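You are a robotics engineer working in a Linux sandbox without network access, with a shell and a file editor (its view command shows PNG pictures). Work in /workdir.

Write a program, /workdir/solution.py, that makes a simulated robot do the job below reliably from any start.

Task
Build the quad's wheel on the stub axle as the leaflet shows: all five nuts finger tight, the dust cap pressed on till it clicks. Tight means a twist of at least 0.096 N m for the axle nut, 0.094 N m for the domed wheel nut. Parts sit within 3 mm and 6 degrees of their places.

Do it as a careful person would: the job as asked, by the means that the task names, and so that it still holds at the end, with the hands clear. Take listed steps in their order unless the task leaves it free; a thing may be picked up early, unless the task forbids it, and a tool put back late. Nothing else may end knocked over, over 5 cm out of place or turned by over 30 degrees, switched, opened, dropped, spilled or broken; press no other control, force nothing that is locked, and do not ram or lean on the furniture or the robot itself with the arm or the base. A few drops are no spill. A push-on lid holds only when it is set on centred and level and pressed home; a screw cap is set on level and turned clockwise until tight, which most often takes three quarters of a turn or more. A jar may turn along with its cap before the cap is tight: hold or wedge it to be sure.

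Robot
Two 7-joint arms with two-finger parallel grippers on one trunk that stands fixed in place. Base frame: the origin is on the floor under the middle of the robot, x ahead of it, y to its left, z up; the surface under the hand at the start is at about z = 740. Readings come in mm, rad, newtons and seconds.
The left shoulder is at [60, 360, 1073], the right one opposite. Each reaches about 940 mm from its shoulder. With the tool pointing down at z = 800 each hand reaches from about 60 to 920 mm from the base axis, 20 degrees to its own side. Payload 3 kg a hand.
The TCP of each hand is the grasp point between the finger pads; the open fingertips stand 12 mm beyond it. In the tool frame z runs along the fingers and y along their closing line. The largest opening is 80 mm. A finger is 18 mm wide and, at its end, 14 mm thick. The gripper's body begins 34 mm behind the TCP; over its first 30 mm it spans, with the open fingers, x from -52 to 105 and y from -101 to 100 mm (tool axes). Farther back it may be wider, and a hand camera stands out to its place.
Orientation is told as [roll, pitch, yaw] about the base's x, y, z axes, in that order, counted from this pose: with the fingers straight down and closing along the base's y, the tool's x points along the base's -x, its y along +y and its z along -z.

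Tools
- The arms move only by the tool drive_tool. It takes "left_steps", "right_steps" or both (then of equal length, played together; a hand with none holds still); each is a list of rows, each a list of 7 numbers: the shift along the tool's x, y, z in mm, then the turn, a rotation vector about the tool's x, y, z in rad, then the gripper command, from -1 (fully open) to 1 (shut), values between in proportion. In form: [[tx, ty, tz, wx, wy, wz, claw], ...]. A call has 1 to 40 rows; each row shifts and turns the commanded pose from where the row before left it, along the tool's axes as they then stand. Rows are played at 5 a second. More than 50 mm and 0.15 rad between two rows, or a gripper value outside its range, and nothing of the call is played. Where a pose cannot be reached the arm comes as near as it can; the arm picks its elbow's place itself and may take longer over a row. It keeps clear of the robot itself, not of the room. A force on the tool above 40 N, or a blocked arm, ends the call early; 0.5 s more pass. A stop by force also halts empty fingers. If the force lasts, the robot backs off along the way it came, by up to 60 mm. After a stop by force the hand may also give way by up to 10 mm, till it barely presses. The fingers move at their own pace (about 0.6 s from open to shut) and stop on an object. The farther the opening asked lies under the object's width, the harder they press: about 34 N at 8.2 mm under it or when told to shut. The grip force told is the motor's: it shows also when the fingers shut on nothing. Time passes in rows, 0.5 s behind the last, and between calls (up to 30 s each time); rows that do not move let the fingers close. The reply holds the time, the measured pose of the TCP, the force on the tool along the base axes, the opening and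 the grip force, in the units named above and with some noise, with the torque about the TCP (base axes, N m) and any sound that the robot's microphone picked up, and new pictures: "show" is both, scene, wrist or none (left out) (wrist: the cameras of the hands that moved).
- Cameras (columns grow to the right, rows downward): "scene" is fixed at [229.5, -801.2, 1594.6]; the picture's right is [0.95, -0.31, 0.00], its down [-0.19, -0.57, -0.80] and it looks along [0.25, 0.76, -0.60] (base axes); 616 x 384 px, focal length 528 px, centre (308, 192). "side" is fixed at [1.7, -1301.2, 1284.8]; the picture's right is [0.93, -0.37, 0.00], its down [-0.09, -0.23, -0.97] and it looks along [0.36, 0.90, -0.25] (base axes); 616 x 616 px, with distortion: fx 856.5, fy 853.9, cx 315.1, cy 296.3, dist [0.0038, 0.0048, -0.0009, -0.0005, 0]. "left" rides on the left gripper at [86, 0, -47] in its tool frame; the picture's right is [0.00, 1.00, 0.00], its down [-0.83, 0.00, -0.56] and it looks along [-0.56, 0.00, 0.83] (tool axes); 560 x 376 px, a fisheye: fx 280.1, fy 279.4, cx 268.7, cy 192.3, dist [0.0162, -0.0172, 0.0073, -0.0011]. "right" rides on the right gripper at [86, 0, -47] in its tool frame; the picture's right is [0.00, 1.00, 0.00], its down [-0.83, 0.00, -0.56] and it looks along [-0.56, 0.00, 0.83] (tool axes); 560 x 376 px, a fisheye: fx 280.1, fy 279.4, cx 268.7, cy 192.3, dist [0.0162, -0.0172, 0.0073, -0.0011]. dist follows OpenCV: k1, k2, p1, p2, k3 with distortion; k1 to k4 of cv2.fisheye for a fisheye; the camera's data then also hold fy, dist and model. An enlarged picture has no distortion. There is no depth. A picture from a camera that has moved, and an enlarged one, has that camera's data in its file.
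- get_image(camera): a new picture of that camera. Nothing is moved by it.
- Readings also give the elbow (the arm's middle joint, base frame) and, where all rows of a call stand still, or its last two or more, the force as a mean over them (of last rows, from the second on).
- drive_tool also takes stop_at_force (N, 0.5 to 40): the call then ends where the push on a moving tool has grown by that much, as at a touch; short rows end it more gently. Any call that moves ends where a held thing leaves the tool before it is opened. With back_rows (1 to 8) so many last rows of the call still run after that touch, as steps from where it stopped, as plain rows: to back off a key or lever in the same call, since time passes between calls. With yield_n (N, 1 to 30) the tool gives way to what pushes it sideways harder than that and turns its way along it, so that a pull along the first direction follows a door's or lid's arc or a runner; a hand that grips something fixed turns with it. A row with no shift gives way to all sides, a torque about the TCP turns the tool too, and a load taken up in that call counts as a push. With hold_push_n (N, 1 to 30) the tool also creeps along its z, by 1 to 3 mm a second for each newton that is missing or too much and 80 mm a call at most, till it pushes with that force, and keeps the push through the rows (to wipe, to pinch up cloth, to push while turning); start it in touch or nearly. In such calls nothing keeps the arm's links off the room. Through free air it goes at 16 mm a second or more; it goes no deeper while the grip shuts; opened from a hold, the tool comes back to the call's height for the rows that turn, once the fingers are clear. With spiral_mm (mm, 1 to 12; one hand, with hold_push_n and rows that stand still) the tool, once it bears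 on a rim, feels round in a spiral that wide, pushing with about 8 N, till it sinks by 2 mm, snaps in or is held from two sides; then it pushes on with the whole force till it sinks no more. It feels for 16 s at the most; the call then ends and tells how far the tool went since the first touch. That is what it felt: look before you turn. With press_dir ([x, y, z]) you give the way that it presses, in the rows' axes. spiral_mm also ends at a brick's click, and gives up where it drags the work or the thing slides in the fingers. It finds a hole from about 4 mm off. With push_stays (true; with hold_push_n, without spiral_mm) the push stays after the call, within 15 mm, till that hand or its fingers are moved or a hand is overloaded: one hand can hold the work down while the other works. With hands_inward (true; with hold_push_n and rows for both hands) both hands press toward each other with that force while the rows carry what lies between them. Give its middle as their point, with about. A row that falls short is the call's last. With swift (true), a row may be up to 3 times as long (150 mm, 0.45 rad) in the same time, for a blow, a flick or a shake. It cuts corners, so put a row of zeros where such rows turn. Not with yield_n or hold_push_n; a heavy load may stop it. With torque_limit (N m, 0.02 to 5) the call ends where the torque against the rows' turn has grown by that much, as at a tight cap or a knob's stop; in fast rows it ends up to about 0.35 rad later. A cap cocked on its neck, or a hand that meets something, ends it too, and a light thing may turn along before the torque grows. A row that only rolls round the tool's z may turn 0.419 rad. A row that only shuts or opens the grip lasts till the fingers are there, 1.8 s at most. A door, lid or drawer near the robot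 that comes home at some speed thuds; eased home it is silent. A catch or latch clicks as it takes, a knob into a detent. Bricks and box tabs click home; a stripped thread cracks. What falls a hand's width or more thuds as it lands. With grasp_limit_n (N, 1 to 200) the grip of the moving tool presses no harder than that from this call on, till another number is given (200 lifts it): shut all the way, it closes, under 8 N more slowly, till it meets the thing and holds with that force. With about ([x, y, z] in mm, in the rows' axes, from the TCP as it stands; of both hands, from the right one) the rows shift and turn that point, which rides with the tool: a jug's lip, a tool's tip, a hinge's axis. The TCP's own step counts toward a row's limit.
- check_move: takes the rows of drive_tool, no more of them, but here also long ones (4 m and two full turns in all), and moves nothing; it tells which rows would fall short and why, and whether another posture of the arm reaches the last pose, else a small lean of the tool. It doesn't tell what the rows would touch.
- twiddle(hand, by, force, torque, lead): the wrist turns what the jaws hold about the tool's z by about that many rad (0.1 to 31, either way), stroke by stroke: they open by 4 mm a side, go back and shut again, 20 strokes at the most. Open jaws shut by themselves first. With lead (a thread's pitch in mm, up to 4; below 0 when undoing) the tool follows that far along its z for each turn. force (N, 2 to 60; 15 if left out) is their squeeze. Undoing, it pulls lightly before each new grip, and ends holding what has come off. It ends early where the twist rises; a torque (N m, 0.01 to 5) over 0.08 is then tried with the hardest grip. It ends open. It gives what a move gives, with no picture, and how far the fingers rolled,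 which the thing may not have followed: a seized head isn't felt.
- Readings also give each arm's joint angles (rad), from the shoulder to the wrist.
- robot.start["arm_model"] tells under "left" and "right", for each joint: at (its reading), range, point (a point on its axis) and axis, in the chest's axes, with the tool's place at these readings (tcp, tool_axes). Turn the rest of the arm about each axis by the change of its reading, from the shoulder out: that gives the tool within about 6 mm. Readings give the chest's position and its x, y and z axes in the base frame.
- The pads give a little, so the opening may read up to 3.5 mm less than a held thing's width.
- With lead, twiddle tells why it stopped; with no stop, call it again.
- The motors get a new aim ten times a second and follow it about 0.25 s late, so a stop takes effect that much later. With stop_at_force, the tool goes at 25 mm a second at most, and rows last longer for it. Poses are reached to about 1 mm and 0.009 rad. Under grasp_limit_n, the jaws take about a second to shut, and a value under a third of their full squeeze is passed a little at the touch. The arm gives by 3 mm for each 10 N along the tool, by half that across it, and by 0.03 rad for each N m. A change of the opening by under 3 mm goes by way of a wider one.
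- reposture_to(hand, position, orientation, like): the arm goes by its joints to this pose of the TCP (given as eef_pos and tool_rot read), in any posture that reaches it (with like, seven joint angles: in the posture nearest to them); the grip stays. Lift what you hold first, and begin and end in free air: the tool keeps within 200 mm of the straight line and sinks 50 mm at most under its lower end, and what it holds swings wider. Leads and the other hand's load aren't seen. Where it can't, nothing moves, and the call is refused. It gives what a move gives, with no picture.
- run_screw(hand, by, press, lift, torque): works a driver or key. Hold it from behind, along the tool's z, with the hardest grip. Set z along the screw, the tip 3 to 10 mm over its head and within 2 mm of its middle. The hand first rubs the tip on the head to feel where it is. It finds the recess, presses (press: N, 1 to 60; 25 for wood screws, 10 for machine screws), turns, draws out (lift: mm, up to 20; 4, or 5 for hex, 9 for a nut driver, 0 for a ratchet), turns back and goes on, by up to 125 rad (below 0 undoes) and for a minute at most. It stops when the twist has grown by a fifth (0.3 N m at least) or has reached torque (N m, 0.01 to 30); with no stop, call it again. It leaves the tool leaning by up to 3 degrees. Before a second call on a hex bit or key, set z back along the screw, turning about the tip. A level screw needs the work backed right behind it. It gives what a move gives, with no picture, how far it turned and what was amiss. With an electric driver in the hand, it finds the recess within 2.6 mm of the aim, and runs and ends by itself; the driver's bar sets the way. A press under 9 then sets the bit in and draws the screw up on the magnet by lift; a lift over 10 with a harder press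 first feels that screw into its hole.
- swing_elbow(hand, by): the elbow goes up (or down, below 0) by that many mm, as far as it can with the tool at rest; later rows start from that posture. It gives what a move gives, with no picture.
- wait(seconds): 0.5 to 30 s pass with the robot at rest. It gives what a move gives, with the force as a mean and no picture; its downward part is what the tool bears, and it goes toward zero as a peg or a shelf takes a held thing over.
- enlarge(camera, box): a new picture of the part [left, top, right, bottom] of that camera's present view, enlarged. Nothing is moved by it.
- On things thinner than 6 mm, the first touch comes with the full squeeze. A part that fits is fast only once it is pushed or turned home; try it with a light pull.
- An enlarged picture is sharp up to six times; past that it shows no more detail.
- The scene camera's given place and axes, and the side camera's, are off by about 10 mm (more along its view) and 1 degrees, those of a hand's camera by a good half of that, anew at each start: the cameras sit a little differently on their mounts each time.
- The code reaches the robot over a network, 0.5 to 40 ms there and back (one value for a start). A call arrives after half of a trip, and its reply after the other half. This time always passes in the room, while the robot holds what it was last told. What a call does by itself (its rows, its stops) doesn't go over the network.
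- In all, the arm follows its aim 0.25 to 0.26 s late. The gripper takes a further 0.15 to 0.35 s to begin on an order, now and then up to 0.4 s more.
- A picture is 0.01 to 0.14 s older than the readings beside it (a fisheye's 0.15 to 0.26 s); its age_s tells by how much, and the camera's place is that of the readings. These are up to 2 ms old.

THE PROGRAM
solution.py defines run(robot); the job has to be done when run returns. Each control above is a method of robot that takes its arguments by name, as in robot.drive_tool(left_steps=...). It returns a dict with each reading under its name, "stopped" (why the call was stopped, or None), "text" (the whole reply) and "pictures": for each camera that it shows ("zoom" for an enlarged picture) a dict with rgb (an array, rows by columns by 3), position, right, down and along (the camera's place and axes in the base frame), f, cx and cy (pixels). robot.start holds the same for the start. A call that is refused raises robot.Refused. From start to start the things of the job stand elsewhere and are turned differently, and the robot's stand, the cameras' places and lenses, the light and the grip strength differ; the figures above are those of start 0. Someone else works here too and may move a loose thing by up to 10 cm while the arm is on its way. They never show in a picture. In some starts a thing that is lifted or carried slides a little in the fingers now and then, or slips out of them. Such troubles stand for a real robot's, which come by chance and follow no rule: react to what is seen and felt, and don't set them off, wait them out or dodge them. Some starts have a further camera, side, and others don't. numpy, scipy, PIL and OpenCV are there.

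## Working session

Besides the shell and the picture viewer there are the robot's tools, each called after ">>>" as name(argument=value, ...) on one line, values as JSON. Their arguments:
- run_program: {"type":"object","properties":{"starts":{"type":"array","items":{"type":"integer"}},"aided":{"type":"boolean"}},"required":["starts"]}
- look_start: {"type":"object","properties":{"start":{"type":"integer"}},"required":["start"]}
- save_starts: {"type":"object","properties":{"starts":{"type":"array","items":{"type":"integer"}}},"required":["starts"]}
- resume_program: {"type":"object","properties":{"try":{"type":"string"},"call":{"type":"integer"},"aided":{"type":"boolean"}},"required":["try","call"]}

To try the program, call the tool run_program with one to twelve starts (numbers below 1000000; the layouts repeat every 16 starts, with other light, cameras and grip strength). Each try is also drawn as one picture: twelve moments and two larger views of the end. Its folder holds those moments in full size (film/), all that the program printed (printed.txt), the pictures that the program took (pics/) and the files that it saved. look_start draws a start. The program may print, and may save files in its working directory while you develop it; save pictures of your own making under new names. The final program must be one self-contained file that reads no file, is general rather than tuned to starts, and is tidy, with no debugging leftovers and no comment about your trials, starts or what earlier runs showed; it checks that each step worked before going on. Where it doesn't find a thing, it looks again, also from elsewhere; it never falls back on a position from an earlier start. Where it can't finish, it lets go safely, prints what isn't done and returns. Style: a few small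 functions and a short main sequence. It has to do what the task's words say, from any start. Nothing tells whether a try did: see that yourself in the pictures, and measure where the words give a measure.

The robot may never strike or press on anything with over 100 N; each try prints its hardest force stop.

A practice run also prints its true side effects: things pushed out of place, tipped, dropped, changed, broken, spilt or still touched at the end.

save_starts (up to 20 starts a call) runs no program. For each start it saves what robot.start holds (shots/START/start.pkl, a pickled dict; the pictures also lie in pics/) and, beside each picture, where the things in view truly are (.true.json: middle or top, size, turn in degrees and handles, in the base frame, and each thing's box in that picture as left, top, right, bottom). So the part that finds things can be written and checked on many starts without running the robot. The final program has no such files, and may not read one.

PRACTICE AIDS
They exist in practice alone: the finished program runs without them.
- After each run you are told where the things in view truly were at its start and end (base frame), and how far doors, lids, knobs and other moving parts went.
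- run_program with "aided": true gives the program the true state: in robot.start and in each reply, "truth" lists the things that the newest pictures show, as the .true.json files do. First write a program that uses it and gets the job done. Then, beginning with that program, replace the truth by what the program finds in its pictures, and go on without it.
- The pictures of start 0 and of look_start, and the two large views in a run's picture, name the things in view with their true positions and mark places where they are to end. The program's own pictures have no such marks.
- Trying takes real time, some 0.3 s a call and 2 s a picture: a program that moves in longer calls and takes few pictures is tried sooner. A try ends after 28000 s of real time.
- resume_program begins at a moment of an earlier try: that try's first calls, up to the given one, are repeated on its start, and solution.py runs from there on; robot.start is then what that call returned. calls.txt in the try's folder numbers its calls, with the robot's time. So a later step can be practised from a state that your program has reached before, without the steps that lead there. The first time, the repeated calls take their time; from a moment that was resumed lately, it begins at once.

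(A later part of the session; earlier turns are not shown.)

```bash
cd /workdir; cat src/e_bench.py
```

```text
# ---------------------------------------------------------------- the bench: what lies where, and where a hand fits

CELL = 3.0                                      # the grain of the bench's map
BARE_AXLE, WITH_HUB, WITH_RIM, WITH_TYRE = (9, 84), (43, 84), (64, 84), (109, 95)     # radius and height
FOREIGN_HEIGHTS = [(0, 25), (1200, 105), (8000, 140)]       # a thing over this area is taken as that high at its edge
LEANS = np.arange(-6, 7) * 0.1
PLAIN = 0.78                                    # a match this good is beyond doubt


@dataclass(eq=False)
class Part:
    kind: Kind
    pose: np.ndarray
    score: float = 1.0                          # how well it matched the picture


@dataclass
class Grasp:
    hand: Hand
    tcp: np.ndarray
    yaw: float
    lean: np.ndarray
    width: float                                # the opening at which the fingers meet the part
    gap: float = 0.0                            # to the nearest thing in the way
    worth: float = 0.0

    def moved(self, pose, to):
        """The same grasp on the part at another pose."""
        tcp, turn = to[:3] + axes_of(to) @ axes_of(pose).T @ (self.tcp - pose[:3]), to[3] - pose[3]
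        lean = rot(turn * UP) @ (self.lean - [*pose[4:], 0]) + [*to[4:], 0]
        return Grasp(self.hand, tcp, self.yaw + turn, lean, self.width)


@dataclass
class Load:
    """A part in a hand."""
    kind: Kind
    offset: np.ndarray                          # its underside's middle, in tool axes
    width: float
    origin: np.ndarray                          # its pose when it was taken
    grasp: Grasp
    place: np.ndarray                           # where the hand had it last


def askew(kind, turn):
    """How far fingers at this turn from a part are from its flats, or from the middle between its studs."""
    if kind in LYING:
        return abs(nearest(turn, 0, np.pi / 2))
    return abs(nearest(turn - kind.period / 2, 0, kind.period)) if kind.period and kind is not LOWER_RIM else 0


def hold(hand, kind, pose, yaw, tilt):
    """The grasp on a part at this yaw, leaning by `tilt` about the closing line."""
    width, ahead, low = kind.width, np.clip(11 * tilt, -5, 5), kind.tips
    if tilt:
        low = min(low, max(3, kind.height - (14 if kind.inside else 8)))
    if tilt and kind is HUB:                    # its boss is too low for leaning fingers: they take two studs
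        width, ahead = 54.7, ahead - np.sign(tilt) * STUD_CIRCLE / np.sqrt(2)
    if kind in LYING and abs(np.cos(yaw - pose[3])) > 0.7:      # end to end
        width, low = kind.becomes.height, 2
    tips, lean = pose[:3] + ahead * heading(yaw) + (low + 9 * abs(np.sin(tilt))) * UP, lean_to(yaw, tilt)
    return Grasp(hand, tips - TIP * attitude(yaw, lean)[:, 2], yaw, lean, width).moved(np.r_[pose[:4], 0, 0], pose)


def opening(kind, width):
    """How far the fingers are open on their way to a part."""
    return max(0, width - 14) if kind.inside else width + 12


def hover_height(kind):
    """How far over a grasp the hand stops for a close look."""
    return max(62 - kind.tips, 40)


@lru_cache
def hand_outline(*widths):
    """Points on the gripper's body, the camera, the wrist and the fingers at these openings, in tool axes."""
    def block(xs, ys, zs):
        return [(x, y, z) for x in xs for y in ys for z in zs]

    def pair(*ys):
        return [side * (width / 2 + y) for y in ys for side in (-1, 1) for width in widths]

    palm = np.linspace(-101, 101, 21)
    body = (block((-19, 19), palm, (-34,)) + block((-28, 28), palm[::4], (-110,))
            + block((-52, -30), (-17, 0, 17), (-47, -84)) + block((96,), (-13, 13), (-49,))
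            + block((77, 110), (-13, 13), (-66,)) + [*ring(46, -113, 12)[:, :3], *ring(60, -200, 12)[:, :3]])
    fingers = (block((-9, 0, 9), pair(0, 7, 14), (TIP, 4, -5)) + block((-10, 10), pair(10, 21), (-15,))
               + block((-10, 10), pair(27), (-25,)))
    return np.array(body), np.array(fingers)


def credit(kind):
    """What speaks for a match beside its edges: a colour other than bare steel, and the cap's hollow."""
    return 0.1 * (kind.colour[0] != "steel") + 0.2 * (kind is UPTURNED_CAP)


def studs(pose):
    return [pose[:3] + STUD_CIRCLE * heading(pose[3] + k * np.pi / 2) for k in range(4)]


class Bench:
    def __init__(self, left, right, plate):
        self.left, self.right, self.plate, self.axle = left, right, plate, plate[:3]
        self.due = {kind: kind.count for kind in KINDS}     # how many are still to be fitted
        self.parts, self.loads = [], {}                     # the loose ones, and the last load of each kind
        self.wheel, self.hub = BARE_AXLE, None              # what stands on the plate, and the hub's pose there
        self.surveys = 0
        self.grid = level_grid(self.axle + [30, -90, 0], 540, CELL)
        self.from_foreign = None                            # the map of the first survey that showed every part plainly

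    def missing(self, kind):
        return self.due[kind] - sum(part.kind.upright() is kind for part in self.parts)

    def all_plain(self):
        return not any(self.missing(kind) for kind in KINDS) and all(part.score > PLAIN for part in self.parts)

    def has_place(self, part):
        """Whether a part can be where it seems: on the plate or beside it, and clear of all else."""
        pose, radius = part.pose, part.kind.upright().radius
        out = abs((pose[:3] - self.axle) @ rot(self.plate[3] * UP))[:2].max()
        on_plate = pose[2] > self.axle[2] + PLATE_TOP / 2
        others = [(other.pose, other.kind.upright().radius - 4) for other in self.parts]
        others += [(screw, 3) for screw in plate_screws(self.plate)] + [(self.axle, 13)]
        return ((out < 54 if on_plate else out > 54 + radius / 2) and apart(pose, self.axle) > self.wheel[0]
                and all(apart(pose, place) > max(radius, size) + min(radius, size, 21) for place, size in others)
                and (self.from_foreign is None or self.lookup(self.from_foreign, pose[None])[0] > 6))

    def take_stock(self, views):
        """Lists the loose parts, the best matches first. What is not plainly seen is sought on the plate, and lying."""
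        table = [(wide, tile, middle, 135) for wide, tile, middle in views]
        plate = [(wide, tile, self.axle + PLATE_TOP * UP, 54) for wide, tile, middle in views
                 if apart(middle, self.axle) < 180]
        found, self.parts = [], []
        for kinds, patches in ((STANDING, table), (STANDING, plate), (LYING, table + plate)):
            self.parts = [part for part in self.parts if part.score > PLAIN]
            found += [Part(kind, pose, score + credit(kind))
                      for kind in kinds if self.missing(kind.upright()) for wide, tile, middle, half in patches
                      for pose, score in sightings(wide if kind.radius > 40 else tile, kind, middle, half)
                      if score > 0.64 and (kind is not UPTURNED_CAP or is_hollow(tile, pose[:3]))]
            self.parts = []
            for part in sorted(found, key=lambda part: -part.score):
                if self.missing(part.kind.upright()) and self.has_place(part):
                    self.parts.append(part)
        self.found = found  # dev

    def seek_leaning(self, views):
        """A large part that is still missing may be tipped, or propped up, where a hand had it last."""
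        for kind, load in self.loads.items():
            if kind.radius > 40 and self.missing(kind):
                near = [wide for wide, _, _ in sorted(views, key=lambda view: apart(view[2], load.place))[:2]]
                pose, share = leaning_sighting(near, kind, np.r_[load.place[:2], self.axle[2]])
                say(self, "leaning", kind.name, load.place, pose, round(share, 2), truth_near(self, pose, 40))  # dev
                if share > 0.6 and (apart(pose, self.axle) > 4 or np.hypot(*pose[4:]) > 0.1):
                    self.parts.append(Part(kind, pose))

    def map_floor(self, views):
        """Notes how far each spot is from foreign things, and from the bare table's end."""
        own = [(self.axle, max(76, self.wheel[0]))] + [(part.pose, part.kind.radius) for part in self.parts]
        own = np.any([np.linalg.norm(self.grid[..., :2] - at[:2], axis=2) < radius + 8 for at, radius in own], 0)
        bare = own.copy()
        for wide, _, _ in views:
            seen = colours(wide, self.grid)
            tape = seen["tape"] & ndimage.binary_opening(seen["tape"] | own, np.ones((17, 1)))      # a long, flat strip
            bare |= seen["table"] | ndimage.binary_dilation(tape)
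        bare = areas(ndimage.binary_opening(~ndimage.binary_opening(~bare, np.ones((3, 3))), np.ones((4, 4)))) > 8000
        things = ~bare & ~((np.cumsum(bare, 0) == 0) & (bare.sum(0) > 30))      # before the table is free air
        size = areas(things | ndimage.binary_closing(things, np.ones((7, 7))))
        self.foreign = [(distances(size > area), height) for area, height in FOREIGN_HEIGHTS]
        self.from_edge, self.wall = distances(~bare), self.grid[bare][:, 1].max()
        if self.from_foreign is None and self.all_plain():
            self.from_foreign = self.from_edge

    def lookup(self, chart, points):
        cells = (points[..., :2] - self.grid[0, 0, :2]) / CELL
        return ndimage.map_coordinates(chart, np.moveaxis(cells, -1, 0), order=1, mode="nearest")

    def posts(self, without=(), wheel=None):
        """The known things as upright cylinders: x, y, radius, height."""
        posts = [(*self.axle[:2], *size) for size in (wheel or self.wheel, (16, 38), (60, PLATE_TOP))]
        for screw in plate_screws(self.plate):
            posts += [(*screw[:2], 6, SCREW_TOP), (*screw[:2], 14, PLATE_TOP)]
        return posts + [(*part.pose[:2], part.kind.radius, part.pose[2] - self.axle[2] + part.kind.height)
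                        for part in self.parts if part not in without]

    def gaps(self, points, posts):
        """How far points are from everything but the table top."""
        x, y, radius, top = np.array(posts).T
        z = points[..., 2] - self.axle[2]
        level = np.hypot(points[..., :1] - x, points[..., 1:2] - y) - radius
        return np.min([np.maximum(level, z[..., None] - top).min(-1), self.wall - points[..., 1],
                       *(self.lookup(chart, points) + np.maximum(0, z - top) for chart, top in self.foreign)], 0)

    def room(self, grasp, kind, pose, posts):
        """The hand's least distance from anything, in this grasp on a part; none if it is out of reach."""
        if not grasp.hand.reaches(grasp.tcp, grasp.yaw, grasp.lean):
            return -np.inf
        R, posts = attitude(grasp.yaw, grasp.lean), [post for post in posts if post[3] > pose[2] - self.axle[2] + 1]
        body, fingers = (grasp.tcp + points @ R.T for points in hand_outline(opening(kind, grasp.width), grasp.width))
        exposed = body if kind.inside else np.vstack([body, fingers])
        return min(self.gaps(exposed, posts).min(), body[:, 2].min() - self.axle[2] - 2)

    def grasp(self, hand, kind, pose, posts, leans=(0,)):
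        """The roomiest way for this hand to take a part at a pose, leaning and turning as little as it can."""
        bearing, choices = hand.bearing(pose), []
        for yaw in nearest(pose[3], bearing, np.pi / 36) + np.arange(-40, 41) * np.pi / 36:
            for tilt in leans if kind in NUTS or askew(kind, yaw - pose[3]) < 0.28 else ():
                grasp = hold(hand, kind, pose, yaw, tilt)
                grasp.gap = self.room(grasp, kind, pose, posts)
                lens = grasp.tcp + hover_height(kind) * UP + attitude(yaw, grasp.lean) @ LENS
                hidden = self.gaps(np.linspace(pose[:3] + kind.height / 2 * UP, lens, 20), posts).min() < 4
                effort = abs(tilt) * (8 + 15 * abs(np.sin(yaw - bearing))) + 0.6 * abs(yaw - bearing + 0.3 * hand.sign)
                risk = 15 * askew(kind, yaw - pose[3]) + 6 * hidden + 2 * (grasp.width != kind.width)
                grasp.worth = 4 * min(grasp.gap, 5) + min(grasp.gap, 12) - effort - risk
                choices.append(grasp)
        return max(choices, key=lambda choice: choice.worth)

    def flip(self, hand, kind, pose, posts):
        """Two grasps that bring a fallen part's end down. Both point toward that end, with half a roll between them."""
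        best, easy = hand.flip_way(pose), hand.bearing(pose) - 0.8 * hand.sign
        way = nearest(pose[3] + np.pi / 2, best, kind.period) if kind.period else best
        end, lean = pose[:3] + kind.becomes.height / 2 * heading(way), lean_to(way, 0.82)
        tips = end - 11 * heading(way) + max(8.2, kind.height / 2 - 3) * UP
        first = Grasp(hand, tips - TIP * attitude(0, lean)[:, 2], nearest(way + np.pi, easy, TURN), lean, kind.width)
        offset, lean = (end + kind.height / 2 * UP - first.tcp) @ attitude(first.yaw, lean), lean_to(way, 0.56)
        second = Grasp(hand, pose[:3] - attitude(way, lean) @ offset, nearest(way, easy, TURN), lean, kind.width)
        if abs(way - best) < 0.25 and all(hand.reaches(g.tcp + 160 * UP, g.yaw, g.lean) for g in (first, second)):
            first.gap = min(self.room(grasp, kind, pose, posts) for grasp in (first, second))
        return first, second

    def wheel_by(self, kind):
        """The most that can stand on the plate when it is this kind's turn."""
        late = kind.upright() in (UPPER_RIM, DOMED_NUT, CAP)
        return max(self.wheel, WITH_TYRE if late else WITH_RIM if kind is TYRE else WITH_HUB)

    def is_handy(self, hand, kind, pose, posts):
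        """Whether a part at this pose can be taken upright by the left hand or, if fallen, turned by the given one."""
        if kind.becomes:
            return self.flip(hand, kind, pose, posts)[0].gap > 6
        return (self.left.reaches(pose[:3] + kind.tips * UP, spare=25)
                and self.grasp(self.left, kind, pose, posts).gap > 9)

    def free_spot(self, part, grasp):
        """A handy pose where this grasp can set the part down; one that lies is turned ready for its flip."""
        kind, hand, spots = part.kind, grasp.hand, self.grid[::3, ::3].reshape(-1, 3)
        posts = self.posts([part], self.wheel_by(kind))
        clear = np.minimum(self.gaps(spots, posts), self.lookup(self.from_edge, spots) - 15) - kind.radius
        worth = np.minimum(clear, 15 if kind.inside else 45) - 0.03 * np.linalg.norm(spots - part.pose[:3], axis=1)
        for spot in spots[clear > 5][np.argsort(-worth[clear > 5])]:
            turn = part.pose[3] + hand.bearing(spot) - hand.bearing(part.pose)
            if kind in LYING:
                easy = part.pose[3] + hand.bearing(spot) - 0.8 * hand.sign - grasp.yaw
                turn = nearest(hand.flip_way(spot) - np.pi / 2, easy, kind.period)
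            pose = np.r_[spot, turn, 0, 0]
            fits = self.room(grasp.moved(part.pose, pose), kind, pose, self.posts([part])) > 6
            if fits and apart(spot, part.pose) > 40 and self.is_handy(hand, kind, pose, posts):
                return pose
        raise Trouble(f"there is no free spot for the {kind.name}")


def distances(mask):
    """For each cell of a map, how far it is from the marked ones; below zero among them."""
    return ndimage.distance_transform_edt(~mask, CELL) - ndimage.distance_transform_edt(mask, CELL)


def areas(mask):
    """For each cell of a map, the area of the patch that it belongs to."""
    patches, _ = ndimage.label(mask)
    return np.bincount(patches.ravel())[patches] * mask * CELL ** 2
```

```bash
cd /workdir; cat src/f_work.py
```

```text
# ---------------------------------------------------------------- finding, taking and moving parts

CRUISE, CARRY = 175, 105                        # above the table: an empty hand's TCP, a carried part's underside
TUCK = 0.35                                     # a clockwise roll swings the left elbow out, so it starts tucked in
TILES = [(110, 230), (110, 30), (110, -170), (110, -370), (-110, -370), (-110, -170), (-110, 30), (-110, 230)]
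VIEWPOINTS = [(0, 0, 330), (-25, 40, 310), (25, -40, 350)]      # each new survey shifts its tiles and its distance
WALL_SIDE = 195                                 # how far left of the axle the camera may aim, to stay off the wall


def survey(bench):
    """Looks over the whole bench and lists the loose parts anew."""
    hand, views = bench.left, []
    park(bench.right)
    *shift, distance = VIEWPOINTS[bench.surveys % len(VIEWPOINTS)]
    bench.surveys += 1
    hand.rise(bench.axle[2] + CRUISE)
    hand.grip(80)
    hand.swing(bench.axle + 280 * UP, hand.bearing(bench.axle))
    middles = [bench.axle + [*np.add(tile, shift), 0] for tile in TILES]
    for middle in sorted(middles, key=lambda place: apart(place, hand.shoulder) < 580):
        near = apart(middle, hand.shoulder) < 580
        for pose in [(0, -LENS_PITCH)] if near else [(-np.pi, LENS_PITCH), (-np.pi, 0.85)]:
            if hand.point_camera(np.minimum(middle, bench.axle + [999, WALL_SIDE, 0]), distance, *pose):
                break
        TAG[0] = "survey"  # dev
        views.append((hand.look(middle, 400), hand.look(middle, 165), middle))
    hand.swing(bench.axle + 280 * UP, hand.bearing(bench.axle), tuck=TUCK)
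    bench.take_stock(views)
    bench.seek_leaning(views)
    bench.map_floor(views)
    say(bench, "survey: missing", [k.name for k in KINDS if bench.missing(k)], [(p.kind.name, "lying" if p.kind in LYING else "other", p.pose[:4]) for p in bench.parts if p.kind.becomes or p.pose[2] > bench.axle[2] + 5])  # dev


def park(hand):
    if apart(hand.tcp, hand.home) > 10:
        hand.rise(TABLE + CRUISE)
        hand.swing(hand.home, 0)


def approach(bench, grasp, above):
    """Takes the empty hand from on high to a pose over a grasp; it turns where there is room for that."""
    hand, high = grasp.hand, bench.axle[2] + CRUISE
    park(bench.right if hand is bench.left else bench.left)
    hand.rise(high)
    station, wrist = bench.axle + CRUISE * UP if hand is bench.left else hand.home, grasp.yaw - hand.bearing(grasp.tcp)
    if apart(hand.tcp, station) > 80 and apart(hand.tcp, hand.home) > 20:
        hand.go(station, hand.yaw + hand.bearing(station) - hand.bearing(hand.tcp), rest=0)
    hand.swing(station, hand.bearing(station) + wrist, tuck=(TUCK + 0.15 * wrist) * (hand is bench.left))
    hand.go([*grasp.tcp[:2], high], grasp.yaw, grasp.lean, rest=0)
    hand.go(grasp.tcp + above * UP, grasp.yaw, grasp.lean, step=25, rest=3)


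def close_on(kind, pose, grasp):
    """Lowers the open hand from just over a part and grips it."""
    hand = grasp.hand
    if hand.lower(grasp.tcp + UP, 5, grasp.lean):
        raise Trouble(f"the fingers met something on their way to the {kind.name}")
    hand.trim(grasp.tcp, grasp.yaw, grasp.lean)
    hand.grip(grasp.width + 12 if kind.inside else 0)
    if abs(hand.width - grasp.width) > 3.5:
        NOTES.append(f"width {hand.width}")  # dev
        hand.grip(opening(kind, grasp.width))
        raise Trouble(f"the fingers missed the {kind.name}")
    hand.load = Load(kind, (pose[:3] - hand.tcp) @ hand.R * [1, 0, 1], hand.width, pose, grasp, hand.tcp)


def look_closely(hand, part):
    """The part's pose in a picture from close by, else from higher up, else in both: it may be propped up a little."""
    kind, views = part.kind, []
    for _ in range(2):
        TAG[0] = "hover " + kind.name  # dev
        views.append(hand.look(part.pose[:3] + kind.height / 2 * UP, kind.radius + 12))
        pose, share = fit(views[-1:], kind, part.pose, reach=2.5)
        if share < 0.75:
            pose, share = max([(pose, share)] + [fit(views[-1:], kind, part.pose + np.r_[3.5 * heading(k), 0, 0, 0])
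                                                 for k in np.arange(6) * np.pi / 3], key=lambda found: found[1])
        NOTES.append(f"{hand.robot.t:.0f} hover {kind.name} {'fallen' if kind.becomes else ''} {hand.side} {pose[:3]} {(pose - part.pose)[[0, 1, 3]]} {share:.2f} lean {np.linalg.norm(hand.lean):.2f}")  # dev
        if share > 0.62:
            return pose
        hand.go(hand.tcp + 60 * UP, lean=hand.lean, rest=3)
    pose, share = fit(views, kind, pose, range(6), 4)
    if share < 0.75 or kind.becomes or pose[2] < part.pose[2] - 3:
        raise Trouble(f"the {kind.name} is no longer where it was seen")
    return pose


def take(bench, part, grasp):
    """Looks at the part from close by, grips it and lifts it."""
    hand, kind = grasp.hand, part.kind
    hand.rise(bench.axle[2] + CRUISE)
    hand.grip(opening(kind, grasp.width))
    approach(bench, grasp, hover_height(kind))
    pose = look_closely(hand, part)
    if kind in NUTS and bench.room(grasp.moved(part.pose, pose), kind, pose, bench.posts([part])) < 3:
        pose[3] = part.pose[3]                  # there is no room to follow its flats: it will turn in the fingers
    grasp = grasp.moved(part.pose, pose)
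    hand.go([*grasp.tcp[:2], pose[2] + TIP + max(kind.height + 6, 34)], grasp.yaw, grasp.lean, step=12, rest=0)
    close_on(kind, pose, grasp)
    bench.parts.remove(part)
    bench.loads[kind] = hand.load
    hand.rise(hand.tcp[2] + 10, step=6)
    hand.rise(hand.tcp[2] + bench.axle[2] + CARRY - held_pose(hand)[2] + kind.radius * np.hypot(*pose[4:]))


def held_pose(hand):
    load = hand.load
    return np.r_[hand.tcp + hand.R @ load.offset, load.origin[3] + hand.yaw - load.grasp.yaw, 0, 0]


def carry(bench, hand, place, yaw, lean=(0, 0, 0)):
    """Brings the held part on high over a place; returns the TCP that puts its underside at that place."""
    tcp = place - attitude(yaw, lean) @ hand.load.offset
    over = np.r_[tcp[:2], tcp[2] - place[2] + bench.axle[2] + CARRY]
    hand.rise(over[2] - 2)
    hand.go(over, hand.yaw + hand.bearing(tcp) - hand.bearing(hand.tcp), lean, step=30, rest=0)
    hand.go(over, yaw, lean, rest=2)
    return tcp


def release(hand):
    hand.grip(max(10.5, opening(hand.load.kind, hand.load.width + 1)))      # never so narrow as to clamp the axle


def put_down(hand, tcp, lean):
    """Lowers the held part from on high till it touches, and lets go."""
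    hand.go(tcp + 18 * UP, lean=lean, step=20)
    hand.lower(tcp - 5 * UP, 4, lean, step=2)
    release(hand)
    hand.rise(hand.tcp[2] + 30, step=12)


def set_down(bench, hand, pose):
    """Carries the held part to a pose on the bench."""
    kind, grasp = hand.load.kind, hand.load.grasp.moved(hand.load.origin, pose)
    put_down(hand, carry(bench, hand, pose[:3], grasp.yaw, grasp.lean), grasp.lean)
    bench.parts.append(Part(kind, pose))


def ferry(bench, part):
    """Moves a part to a handy spot; a neighbour that hems it in goes first."""
    def best_grasp(part, without):
        return max((bench.grasp(hand, part.kind, part.pose, bench.posts(without), LEANS)
                    for hand in (bench.left, bench.right)), key=lambda grasp: grasp.worth)

    grasp = best_grasp(part, [part])
    if grasp.gap < 3:
        neighbours = [(other, best_grasp(other, [other])) for other in bench.parts
                      if other is not part and apart(other.pose, part.pose) < other.kind.radius + 110]
        part, grasp = max([(part, grasp)] + [choice for choice in neighbours if choice[1].gap > 3],
                          key=lambda choice: best_grasp(part, [part, choice[0]]).gap)
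    if grasp.gap < 1:
        raise Trouble(f"no hand can get at the {part.kind.name}")
    spot = bench.free_spot(part, grasp)
    say(bench, "ferry", part.kind.name, part.pose[:2], "to", spot[:2], "gap", round(grasp.gap, 1))  # dev
    take(bench, part, grasp)
    set_down(bench, grasp.hand, spot)


def turn_over(bench, part):
    """Gives a fallen part a quarter turn toward upright; where there is no room for that, it is moved first."""
    first, second = max((bench.flip(hand, part.kind, part.pose, bench.posts([part]))
                         for hand in (bench.left, bench.right)), key=lambda grasps: grasps[0].gap)
    if first.gap < 4:
        return ferry(bench, part)
    take(bench, part, first)
    hand, second = first.hand, second.moved(part.pose, first.hand.load.origin)
    hand.rise(bench.axle[2] + CRUISE)
    hand.go([*second.tcp[:2], hand.tcp[2]], second.yaw, second.lean)
    put_down(hand, second.tcp, second.lean)
    say(bench, "flipped", part.kind.name, hand.side, second.tcp, "gap", round(first.gap, 1))  # dev
    survey(bench)


def push_upright(bench, part):
    """Strokes the raised edge of the tipped hub backward, so that it falls onto its foot."""
    axis = axes_of(part.pose)[:, 2]
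    way, over = np.arctan2(axis[1], axis[0]), part.pose[:3] + 35 * axis + (24 + TIP) * UP
    for hand in (bench.left, bench.right):
        yaw = nearest(way, hand.bearing(over), np.pi)
        start, end = (Grasp(hand, over + ahead * heading(way), yaw, np.zeros(3), 0) for ahead in (25, -50))
        if min(bench.room(grasp, HUB, part.pose, bench.posts([part])) for grasp in (start, end)) > 0:
            hand.grip(0)
            approach(bench, start, 40)
            if not hand.lower(start.tcp, 6):
                hand.move(end.tcp, step=3, stop_at_force=12)
            return
    raise Trouble("no hand can get at the tipped hub")


def tidy_up(bench):
    """Surveys the bench, and lays flat the large parts that have fallen askew."""
    for _ in range(4):
        survey(bench)
        part = max(bench.parts, key=lambda part: np.hypot(*part.pose[4:]), default=None)
        if part is None or not part.pose[4:].any():
            return
        if part.kind is HUB and np.hypot(*part.pose[4:]) > 0.6:
            push_upright(bench, part)
        else:
            ferry(bench, part)
    raise Trouble(f"the {part.kind.name} could not be laid flat")


def direct_grasp(bench, part, without, wheel):
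    """The left hand's upright grasp on a part beside that wheel; it has no gap where the part lies under it."""
    grasp = bench.grasp(bench.left, part.kind, part.pose, bench.posts(without, wheel))
    grasp.gap = min(grasp.gap, apart(part.pose, bench.axle) - wheel[0] - part.kind.radius + 2)
    return grasp


def fetch(bench, kind):
    """Ends with a part of this kind upright in the left hand."""
    for _ in range(9):
        choices = [(part, direct_grasp(bench, part, [part], bench.wheel))
                   for part in bench.parts if part.kind.upright() is kind]
        if not choices:
            raise Trouble(f"no {kind.name} was found")
        part, grasp = max(choices, key=lambda choice: (choice[0].kind is kind, choice[1].gap))
        if part.kind.becomes:
            turn_over(bench, part)
        elif grasp.gap < 4:
            ferry(bench, part)
        else:
            return take(bench, part, grasp)
    raise Trouble(f"the {kind.name} could not be brought within reach")


def make_room(bench, kind, wheel):
    """Moves aside what the wheel would cover or hem in, once a part of this kind has made it that large."""
    for _ in range(12):
        in_way = [part for part in bench.parts
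                  if part.kind is not kind and apart(part.pose, bench.axle) < wheel[0] + part.kind.radius + 60
                  and direct_grasp(bench, part, bench.parts, wheel).gap < 4]
        if not in_way:
            return
        ferry(bench, in_way[0])
    raise Trouble(f"no room could be made for the {kind.name}")


def free_hands(bench):
    """After trouble: what a hand still holds goes back to its place and the hands go up. Tells whether one did."""
    put_back = False
    for hand in (bench.left, bench.right):
        if hand.load and hand.load.origin[2] < bench.axle[2] + 15:
            with suppress(Trouble):
                if not hand.move(hand.tcp + 12 * UP, lean=hand.lean, step=3, stop_at_force=12):
                    set_down(bench, hand, hand.load.origin)
                    put_back = True
        if hand.load:
            release(hand)
        hand.rise(bench.axle[2] + CRUISE, step=15)
    return put_back
```

```bash
cd /workdir; cat src/g_build.py; ls runs | tail -20
```

```text
# ---------------------------------------------------------------- building the wheel

ENTRY = 89                                      # a part's underside just over the axle's tip
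STROKE = 5 * np.pi / 3                          # five flats of a nut: nearly all that the wrist can roll
TIGHT = 0.135                                   # N m; well over what is asked, for the readings are noisy
NUT_PLAY = 6.5                                  # how far the fingers open beyond a nut to go back
ASTRIDE = 11.3                                  # an opening that passes both the axle and the lower rim half's bore
TRIES = 8
HUB_TOP = replace(HUB, edges=HUB.edges[1:] + [four_rings(3, 68)])       # the boss, and the studs or the nuts on them
ASIDE = [radius * heading(2.4 * k) for k, radius in enumerate(0.45 * np.sqrt(np.arange(22)))]


@dataclass
class Step:
    """A part to be fitted. Heights are above the table."""
    kind: Kind
    seat: float                                 # its underside when it is home
    depth: float                                # its underside when the hand has taken it as far as it can
    lowest: float = 0                           # how low the fingertips may go there
    stud: int = None
    wheel: tuple = None                         # what stands on the plate afterwards


STEPS = [Step(COLLAR, 20, 58), Step(BEARING, 28, 58), Step(TUBE, 38, 56), Step(HUB, 28, 28, wheel=WITH_HUB),
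         Step(BEARING, 58, 68.5, 74.2), Step(AXLE_NUT, 68.5, 78, 74.2),
         Step(LOWER_RIM, 43, 61, 78.7, wheel=WITH_RIM), Step(TYRE, 36, 36, wheel=WITH_TYRE), Step(UPPER_RIM, 65, 65),
         *(Step(DOMED_NUT, 68, 75, 88.6, stud) for stud in (0, 2, 1, 3)), Step(CAP, 69, 69)]
THREADS = {AXLE_NUT: (1.5, 5.5), DOMED_NUT: (1.25, 19)}     # the pitch, and how high the fingertips turn the nut


def target(bench, step):
    """Where on the table's plane the step's part belongs."""
    if bench.hub is None or step.kind is AXLE_NUT:
        return bench.axle
    return np.r_[(bench.hub if step.stud is None else studs(bench.hub)[step.stud])[:2], bench.axle[2]]


def easy_yaw(hand, place):
    """A yaw near the present one that leaves the wrist room to turn either way."""
    return np.clip(hand.yaw - hand.bearing(hand.tcp), -2.4, 0.9) + hand.bearing(place)


def look_at_wheel(bench, place, radius, turn):
    """Two pictures of a place on the wheel, from either side."""
    hand, views = bench.left, []
    hand.rise(bench.axle[2] + 135, step=15)
    yaw = easy_yaw(hand, bench.axle) + turn
    for side in (-1, 1):
        hand.go(bench.axle + 150 * UP + attitude(yaw) @ [-25, 55 * side, 0], yaw, rest=3)
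        views.append(hand.look(place, radius))
        views[-1].axle = bench.axle
    return views


def track_hub(bench, views):
    """Notes the hub's pose, for it has play and turns freely; tells whether the pictures show it."""
    pose, share = best_fit(views, HUB_TOP, bench.axle + 28 * UP, free=(0, 1, 2, 3))
    say(bench, "  hub", pose[:3] - bench.axle, round(np.degrees(pose[3])), round(share, 2))  # dev
    if share > 0.38:
        bench.hub = np.r_[pose[:3], nearest(pose[3], bench.hub[3], np.pi / 2), 0, 0]
    return share > 0.38


def find_on_wheel(bench, step):
    """The pose of the step's part on the wheel, if any: on its seat or, by a second look, caught higher up."""
    kind = step.kind
    for turn, top in ((0, step.seat), (-0.8, AXLE_TIP)):
        middle, half = (step.seat + top + kind.height) / 2, min(kind.radius, 63) + 12 + (top - step.seat) / 2
        TAG[0] = "wheel " + kind.name  # dev
        views = look_at_wheel(bench, bench.axle + middle * UP, half if bench.hub is None else max(half, 55), turn)
        if bench.hub is None or track_hub(bench, views):
            pose, share = max((best_fit(views, kind, target(bench, step) + z * UP, free=(0, 1, 2, 3))
                               for z in np.arange(step.seat, top + 1, 3)), key=lambda found: found[1])
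            coloured = max(colour_share(view, kind, pose[:3]) for view in views) > 0.35
            say(bench, "inspect", kind.name, pose[:3] - target(bench, step) - step.seat * UP, round(share, 2), coloured, truth_near(bench, pose, 5)[-2:])  # dev
            if apart(pose, target(bench, step)) < 3 and (share > 0.62 if kind in NUTS else share > 0.5 and coloured):
                return pose
    return None


def is_home(bench, step, pose):
    return pose is not None and abs(pose[2] - bench.axle[2] - step.seat) < (1.5 if step.kind in NUTS else 2.5)


def work_yaw(bench, step, turn):
    """The hand's yaw on the wheel, for a part that is turned by `turn` in the hand."""
    hand, place = bench.left, target(bench, step)
    if step.kind in NUTS:
        return hand.bearing(place) + 1.85
    if bench.hub is None:
        return easy_yaw(hand, place)
    return nearest(bench.hub[3] - (turn if step.kind.period else np.pi / 4), easy_yaw(hand, place), np.pi / 2)


def bring(bench, step):
    """Fetches the step's part and holds it just over its place."""
    hand, kind = bench.left, step.kind
    fetch(bench, kind)
    tcp = carry(bench, hand, target(bench, step) + ENTRY * UP, work_yaw(bench, step, held_pose(hand)[3] - hand.yaw))
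    held = held_pose(hand)
    TAG[0] = "held " + kind.name  # dev
    pose, share = fit([hand.look(held[:3] + kind.height / 2 * UP, min(kind.radius, 70) + 12)], kind, held)
    say(bench, "held", kind.name, (pose[:3] - held[:3]) @ hand.R, round(pose[3] - held[3], 2), round(share, 2), "w", hand.width, held[:3] - [0, 0, 740], truth_held(bench, kind, held))  # dev
    if share < 0.45 or apart(pose, held) > 2.2:
        raise Trouble(f"the {kind.name} has slid in the fingers")
    hand.go(tcp, step=10)


def feel_down(hand, end, far_enough=-np.inf):
    """Lowers the hand to a place; where it catches on an edge, it lifts and tries aside. Tells whether it got down."""
    aim, edge, tries = end, np.inf, 0
    while hand.lower(aim - UP, 3.5, step=1) and hand.tcp[2] > end[2] + 2.2:
        NOTES.append(f"{hand.robot.t:.0f}   peck {hand.tcp - end} {hand.force}")  # dev
        if hand.tcp[2] < edge - 2.5:
            end, edge, tries = aim, hand.tcp[2], 0
        if tries == len(ASIDE) or tries >= 9 and hand.tcp[2] < far_enough:
            return hand.tcp[2] < far_enough
        aim, tries = end + ASIDE[tries], tries + 1
        hand.move([*aim[:2], hand.tcp[2] + 2], rest=0)
    return True


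def take_on_wheel(bench, step, pose):
    """Grips a part where it is caught on the wheel."""
    hand, kind = bench.left, step.kind
    tcp = np.r_[pose[:2], max(pose[2] + kind.tips, bench.axle[2] + step.lowest + 0.3) + TIP]
    yaw = work_yaw(bench, step, 0)
    if kind is LOWER_RIM:                       # in its bore the fingers must have the axle midway between them
        yaw = nearest(np.arctan2(*(pose[:2] - bench.axle[:2])[::-1]), yaw, np.pi)
    elif kind.period:
        yaw = nearest(pose[3] + kind.period / 2, yaw - kind.period / 2, kind.period)
    hand.grip(kind.width + NUT_PLAY if kind in NUTS else max(ASTRIDE, opening(kind, kind.width)))
    hand.go([*pose[:2], bench.axle[2] + 125 + TIP], yaw)
    hand.trim(np.r_[pose[:2], max(pose[2] + kind.height, bench.axle[2] + AXLE_TIP) + 3 + TIP], yaw)
    if not feel_down(hand, tcp + UP):
        raise Trouble(f"the fingers met something on their way to the {kind.name}")
    close_on(kind, pose, Grasp(hand, np.r_[hand.tcp[:2], tcp[2]] if kind.inside else tcp, yaw, np.zeros(3), kind.width))


def sink(bench, step):
    """Lowers the held part to its depth or, if it sticks, so far onto the axle that it will settle once let go."""
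    hand = bench.left
    end = target(bench, step) + step.depth * UP - attitude(hand.yaw) @ hand.load.offset
    if not feel_down(hand, end, end[2] - step.depth + 60):
        raise Trouble(f"the {step.kind.name} did not go down")
    say(bench, "sunk", held_pose(hand)[:3] - target(bench, step) - step.depth * UP, hand.force)  # dev


def let_go(bench, step):
    """Releases the part. The hub and its bearing are first centred on the axle, the lower rim half on the hub."""
    hand, middle = bench.left, bench.hub if step.kind is LOWER_RIM else bench.axle
    if step.kind in (HUB, BEARING, LOWER_RIM) and bench.hub is not None:
        hand.trim(np.r_[middle[:2] - (hand.R @ hand.load.offset)[:2], hand.tcp[2]], within=0.4)
    release(hand)


def catch_thread(bench, step):
    """Turns the held nut on its thread till a light pull shows that it has caught; returns how far it has to go."""
    hand, first = bench.left, bench.left.yaw
    for _ in range(3):
        sink(bench, step)
        hand.roll(work_yaw(bench, step, 0) - STROKE, hold_push_n=3, torque_limit=0.1)
        way = held_pose(hand)[2] - bench.axle[2] - step.seat
        say(bench, "first", round(way, 1), round(hand.yaw - first, 2), hand.force, CALLS[-1][-1][:100])  # dev
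        if hand.move(hand.tcp + 4 * UP, step=1, stop_at_force=3):
            return way
        hand.roll(first)
    raise Trouble(f"the {step.kind.name} did not catch its thread")


def regrip(hand, kind, tcp, yaw, within):
    hand.grip(kind.width + NUT_PLAY)
    hand.roll(yaw)
    hand.trim(tcp, yaw, within=within)
    hand.grip(0)
    if abs(hand.width - kind.width) > 3:
        NOTES.append(f"width {hand.width}")  # dev
        hand.grip(kind.width + NUT_PLAY)
        raise Trouble(f"the fingers missed the {kind.name}")


def tighten(hand):
    """Turns on in small steps till the wrist feels the twist of a tight nut; tells whether it came."""
    twists = [0, 0]
    while len(twists) < 16 and np.mean(twists[-3:]) < TIGHT and (len(twists) < 7 or max(twists[-4:]) > 0.05):
        hand.drive([[0, 0, -0.3 * (hand.force[2] > 2), 0, 0, 0.05], [0] * 6])
        twists.append(hand.twist * (hand.force[2] < 3))     # fingers that rub on the wheel feel a twist too
        NOTES.append(f"      tw {hand.twist} w {hand.width} z {hand.tcp[2] - 752:.1f} F {hand.force}")  # dev
    NOTES.append(f"   twists {twists[2:]} w {hand.width} z {hand.tcp[2] - 752:.1f} F {hand.force}")  # dev
    return np.mean(twists[-3:]) >= TIGHT


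def run_down(bench, step, way):
    """Turns a started nut down in quick strokes; where one meets resistance, the nut is tried for tight."""
    hand, kind, place = bench.left, step.kind, target(bench, step)
    (pitch, hold), first, stopped = THREADS[kind], work_yaw(bench, step, 0), False
    for _ in range(20):
        drawn = 0 if stopped else np.clip(way, 0, pitch * STROKE / TURN)        # the nut draws the fingers down
        tips, yaw = max(step.seat + way + hold, step.lowest + drawn), nearest(hand.yaw, first - 0.45, np.pi / 3)
        regrip(hand, kind, place + (tips + TIP) * UP, yaw, 0.4 if way < 2.5 else 0.9)
        if stopped and tighten(hand):
            return hand.grip(kind.width + NUT_PLAY)
        z0 = hand.tcp[2] - TIP - bench.axle[2]  # dev
        stopped = hand.roll(first - STROKE, torque_limit=0.1)
        way -= pitch * (yaw - hand.yaw) / TURN
        say(bench, "  stroke", (hand.tcp - place)[:2], "tips", round(tips, 1), round(z0, 1), round(hand.tcp[2] - TIP - bench.axle[2], 1), "way", round(way, 1), round(hand.yaw - yaw, 2), hand.width, hand.twist, hand.force, stopped)  # dev
    hand.grip(kind.width + NUT_PLAY)
    raise Trouble(f"the {kind.name} did not come tight")


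def press_home(bench, step):
    """Presses on the cap with shut fingers till it has clicked."""
    hand, top = bench.left, target(bench, step) + (step.seat + CAP.height + TIP) * UP
    hand.rise(top[2] + 12, step=12)
    hand.grip(0)
    for force in (22, 32):
        hand.go(top + 7 * UP, step=15)
        hand.move(top - 16 * UP, step=1.2, stop_at_force=force)
        say(bench, "press", hand.tcp - top, hand.force, CALLS[-1][-1][:60], hand.heard)  # dev
        hand.rise(top[2] + 20, step=12)
        if "snap" in hand.heard or "click" in hand.heard:
            return hand.grip(45)
    raise Trouble("the dust cap did not click")


def left_on_wheel(bench, step):
    """The pose of the step's part if trouble has left it on the wheel. A rim half that hides the studs comes off."""
    pose = find_on_wheel(bench, step)
    if pose is None or not bench.missing(step.kind):
        return None
    if step.kind in (LOWER_RIM, UPPER_RIM) and not is_home(bench, step, pose):
        take_on_wheel(bench, step, pose)
        set_down(bench, bench.left, bench.free_spot(Part(step.kind, pose), bench.left.load.grasp))
        return left_on_wheel(bench, step)
    return pose


def fit_part(bench, step, again):
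    """Fits one part, and checks that it is home."""
    hand, kind = bench.left, step.kind
    pose = left_on_wheel(bench, step) if again else None
    if kind in NUTS or not is_home(bench, step, pose):
        bring(bench, step) if pose is None else take_on_wheel(bench, step, pose)
        hand.heard = ""
        if kind in NUTS:
            run_down(bench, step, catch_thread(bench, step))
        else:
            sink(bench, step)
            let_go(bench, step)
    if kind is CAP:
        press_home(bench, step)
    if not is_home(bench, step, find_on_wheel(bench, step)):
        raise Trouble(f"the {kind.name} is not on its seat")


def attempt(bench, action):
    """Carries out an action; after trouble it frees the hands, takes stock and tries again."""
    for tries in range(TRIES):
        try:
            if tries and not free_hands(bench):
                tidy_up(bench)
            return action(tries > 0)
        except Trouble as trouble:
            say(bench, "TROUBLE", trouble, CALLS[-1][-1][:150], bench.left.tcp)  # dev
            if tries == TRIES - 1:
                raise
            print(f"Trying again: {trouble}.")


def prepare(left, right):
    """Calibrates both wrist cameras on the plate and takes stock of the bench."""
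    park(right)
    TAG[0] = "cal"  # dev
    bench = Bench(left, right, locate_plate(left))
    park(left)
    TAG[0] = "calR"  # dev
    calibrate(right, look_at_plate(right, bench.plate), bench.plate)
    while bench.surveys < 3 and not bench.all_plain():
        survey(bench)
    return bench


def do_step(bench, step):
    if step.wheel:
        attempt(bench, lambda again: make_room(bench, step.kind, step.wheel))
    if step.kind is HUB:
        bench.hub = np.r_[bench.axle, 0, 0, 0]
    attempt(bench, lambda again: fit_part(bench, step, again))
    bench.due[step.kind] -= 1
    bench.wheel = step.wheel or bench.wheel


def run(robot):
    hands, bench, steps = [Hand(robot, side) for side in ("left", "right")], None, list(STEPS)
    try:
        bench = prepare(*hands)
        while steps:
            do_step(bench, steps[0])
            steps.pop(0)
    except Exception as trouble:                # whatever it was, the hands still have to let go
        import traceback; traceback.print_exc()  # dev
        print(f"Stopped: {trouble}. Not fitted: {', '.join(step.kind.name for step in steps)}.")
    with suppress(Trouble, robot.Refused):
        if bench:
            free_hands(bench)
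        for hand in hands:
            park(hand)
030_start31
030_start36
030_start55
030_start59
031_start55
032_start55
033_start59
034_start59
035_start0
035_start10
035_start2
035_start5
036_start10
036_start2
036_start5
036_start7
037_start102
037_start103
037_start105
037_start107
```

```bash
cd /workdir; ls runs/037_start103 runs/037_start103/film; cat runs/037_start103/printed.txt; wc -l runs/037_start103/calls.txt; awk 'NR>=1' runs/037_start103/calls.txt | sed -n '1,5p' | cut -c1-300
```

```text
runs/037_start103:
calls.txt
film
film.png
pics
printed.txt
solution.py

runs/037_start103/film:
00_0s.png
01_22s.png
02_56s.png
03_85s.png
04_111s.png
05_169s.png
06_281s.png
07_349s.png
08_432s.png
09_566s.png
10_755s.png
11_951s.png
Trying again: the wheel hub slipped out of the fingers.
Trying again: the wheel hub slipped out of the fingers.
Trying again: no wheel hub was found.
Trying again: no wheel hub was found.
Trying again: no wheel hub was found.
Trying again: no wheel hub was found.
Trying again: no wheel hub was found.
Stopped: no wheel hub was found. Not fitted: wheel hub, wheel bearing, axle nut, lower rim half, tyre, upper rim half, domed nut, domed nut, domed nut, domed nut, dust cap.
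594 runs/037_start103/calls.txt
1 2.2 s reposture_to
2 4.0 s reposture_to
3 5.0 s drive_tool
4 5.0 s enlarge
5 7.8 s reposture_to
```

```bash
cd /workdir; awk '$2>300 && $2<600' runs/037_start103/calls.txt | tr '\n' ';' | sed 's/drive_tool/d/g; s/ s / /g' | cut -c1-6000; ls runs/037_start103/pics | head -200 | tr '\n' ' '
```

```text
184 300.3 d;185 300.3 enlarge;186 302.1 d;187 302.1 enlarge;188 303.2 d;189 304.6 d;190 305.6 reposture_to;191 307.4 d;192 309.5 d;193 309.6 enlarge;194 310.8 d;195 312.1 d;196 313.4 d;197 314.4 d;198 315.3 d;199 316.7 d;200 317.6 d;201 319.0 d;202 320.9 d;203 322.1 d;204 322.1 enlarge;205 323.3 d;206 324.6 d;207 328.2 d;208 330.2 d;209 331.0 d;210 332.5 d;211 333.3 d;212 334.8 d;213 335.6 d;214 337.1 d;215 337.8 d;216 340.6 d;217 341.9 d;218 343.3 d;219 344.8 d;220 344.8 enlarge;221 346.6 d;222 346.6 enlarge;223 347.6 d;224 348.9 d;225 350.0 reposture_to;226 351.9 d;227 354.1 d;228 354.1 enlarge;229 355.1 d;230 356.4 d;231 357.8 d;232 358.7 d;233 359.7 d;234 360.6 d;235 361.6 d;236 362.5 d;237 363.8 d;238 364.8 d;239 366.1 d;240 368.5 d;241 369.6 d;242 369.7 enlarge;243 370.9 d;244 372.8 d;245 376.6 d;246 378.4 d;247 379.1 d;248 382.8 d;249 384.1 d;250 385.7 d;251 387.2 d;252 387.3 enlarge;253 389.0 d;254 389.1 enlarge;255 390.3 d;256 391.4 d;257 392.8 reposture_to;258 395.1 d;259 397.1 d;260 397.1 enlarge;261 398.1 d;262 399.1 d;263 400.4 d;264 401.4 d;265 403.2 d;266 404.1 d;267 405.6 d;268 409.0 d;269 409.7 d;270 411.2 d;271 412.8 d;272 414.9 reposture_to;273 419.8 reposture_to;274 420.8 d;275 420.8 enlarge;276 420.9 enlarge;277 422.2 reposture_to;278 423.2 d;279 423.2 enlarge;280 423.3 enlarge;281 424.4 reposture_to;282 425.3 d;283 425.4 enlarge;284 425.4 enlarge;285 427.7 reposture_to;286 429.4 d;287 429.4 enlarge;288 429.5 enlarge;289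 431.6 reposture_to;290 432.5 d;291 432.6 enlarge;292 432.6 enlarge;293 434.1 reposture_to;294 435.0 d;295 435.1 enlarge;296 435.1 enlarge;297 440.1 reposture_to;298 441.0 d;299 441.1 enlarge;300 441.1 enlarge;301 442.6 reposture_to;302 443.5 d;303 443.5 enlarge;304 443.6 enlarge;305 445.4 reposture_to;306 476.8 d;307 478.1 reposture_to;308 479.0 d;309 480.8 d;310 480.8 enlarge;311 481.9 d;312 483.0 d;313 484.4 d;314 485.3 d;315 486.2 d;316 487.2 d;317 488.1 d;318 489.1 d;319 490.0 d;320 490.9 d;321 491.9 d;322 493.2 d;323 494.2 d;324 495.3 d;325 496.9 d;326 498.0 d;327 500.0 d;328 502.2 d;329 503.7 d;330 505.4 reposture_to;331 510.3 reposture_to;332 511.2 d;333 511.3 enlarge;334 511.3 enlarge;335 512.4 reposture_to;336 513.4 d;337 513.4 enlarge;338 513.5 enlarge;339 514.7 reposture_to;340 515.6 d;341 515.7 enlarge;342 515.7 enlarge;343 517.3 reposture_to;344 518.2 d;345 518.2 enlarge;346 518.3 enlarge;347 520.2 reposture_to;348 521.2 d;349 521.2 enlarge;350 521.3 enlarge;351 526.2 reposture_to;352 527.2 d;353 527.2 enlarge;354 527.3 enlarge;355 528.6 reposture_to;356 529.6 d;357 529.6 enlarge;358 529.7 enlarge;359 530.9 reposture_to;360 531.8 d;361 531.8 enlarge;362 531.9 enlarge;363 533.9 reposture_to;364 565.9 d;365 565.9 enlarge;366 567.7 d;367 567.7 enlarge;368 571.4 d;369 571.5 enlarge;370 573.2 d;371 573.3 enlarge;372 575.3 d;373 576.3 d;374 578.3 reposture_to;375 583.2 reposture_to;376 584.2 d;377 584.2 enlarge;378 584.3 enlarge;379 585.5 reposture_to;380 586.5 d;381 586.5 enlarge;382 586.6 enlarge;383 587.8 reposture_to;384 588.7 d;385 588.7 enlarge;386 588.8 enlarge;387 591.4 reposture_to;388 593.1 d;389 593.1 enlarge;390 593.2 enlarge;391 595.6 reposture_to;392 596.5 d;393 596.5 enlarge;394 596.6 enlarge;395 598.3 reposture_to;396 599.2 d;397 599.2 enlarge;398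 599.3 enlarge;
000_left.json 000_left.png 000_right.json 000_right.png 000_scene.json 000_scene.png 000_side.json 000_side.png 004_zoom.json 004_zoom.png 008_zoom.json 008_zoom.png 012_zoom.json 012_zoom.png 015_zoom.json 015_zoom.png 019_zoom.json 019_zoom.png 023_zoom.json 023_zoom.png 026_zoom.json 026_zoom.png 030_zoom.json 030_zoom.png 033_zoom.json 033_zoom.png 037_zoom.json 037_zoom.png 049_zoom.json 049_zoom.png 052_zoom.json 052_zoom.png 056_zoom.json 056_zoom.png 059_zoom.json 059_zoom.png 063_zoom.json 063_zoom.png 072_zoom.json 072_zoom.png 073_zoom.json 073_zoom.png 076_zoom.json 076_zoom.png 077_zoom.json 077_zoom.png 081_zoom.json 081_zoom.png 082_zoom.json 082_zoom.png 085_zoom.json 085_zoom.png 086_zoom.json 086_zoom.png 090_zoom.json 090_zoom.png 091_zoom.json 091_zoom.png 094_zoom.json 094_zoom.png 095_zoom.json 095_zoom.png 099_zoom.json 099_zoom.png 100_zoom.json 100_zoom.png 103_zoom.json 103_zoom.png 104_zoom.json 104_zoom.png 112_zoom.json 112_zoom.png 113_zoom.json 113_zoom.png 117_zoom.json 117_zoom.png 118_zoom.json 118_zoom.png 121_zoom.json 121_zoom.png 122_zoom.json 122_zoom.png 125_zoom.json 125_zoom.png 126_zoom.json 126_zoom.png 130_zoom.json 130_zoom.png 131_zoom.json 131_zoom.png 134_zoom.json 134_zoom.png 135_zoom.json 135_zoom.png 139_zoom.json 139_zoom.png 140_zoom.json 140_zoom.png 143_zoom.json 143_zoom.png 144_zoom.json 144_zoom.png 151_zoom.json 151_zoom.png 152_zoom.json 152_zoom.png 155_zoom.json 155_zoom.png 156_zoom.json 156_zoom.png 160_zoom.json 160_zoom.png 161_zoom.json 161_zoom.png 164_zoom.json 164_zoom.png 165_zoom.json 165_zoom.png 168_zoom.json 168_zoom.png 169_zoom.json 169_zoom.png 172_zoom.json 172_zoom.png 173_zoom.json 173_zoom.png 177_zoom.json 177_zoom.png 178_zoom.json 178_zoom.png 181_zoom.json 181_zoom.png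 182_zoom.json 182_zoom.png 189_zoom.json 189_zoom.png 201_zoom.json 201_zoom.png 212_zoom.json 212_zoom.png 214_zoom.json 214_zoom.png 220_zoom.json 220_zoom.png 232_zoom.json 232_zoom.png 249_zoom.json 249_zoom.png 251_zoom.json 251_zoom.png 258_zoom.json 258_zoom.png 273_zoom.json 273_zoom.png 283_zoom.json 283_zoom.png 286_zoom.json 286_zoom.png 292_zoom.json 292_zoom.png 308_zoom.json 308_zoom.png 309_zoom.json 309_zoom.png 312_zoom.json 312_zoom.png 313_zoom.json 313_zoom.png 316_zoom.json 316_zoom.png 317_zoom.json 317_zoom.png 320_zoom.json 320_zoom.png 321_zoom.json 321_zoom.png 325_zoom.json 325_zoom.png 326_zoom.json 326_zoom.png 329_zoom.json 329_zoom.png 330_zoom.json 330_zoom.png 333_zoom.json 333_zoom.png 334_zoom.json 334_zoom.png 337_zoom.json 337_zoom.png 338_zoom.json 338_zoom.png 345_zoom.json 345_zoom.png 369_zoom.json 369_zoom.png 370_zoom.json 370_zoom.png 373_zoom.json 373_zoom.png 
```

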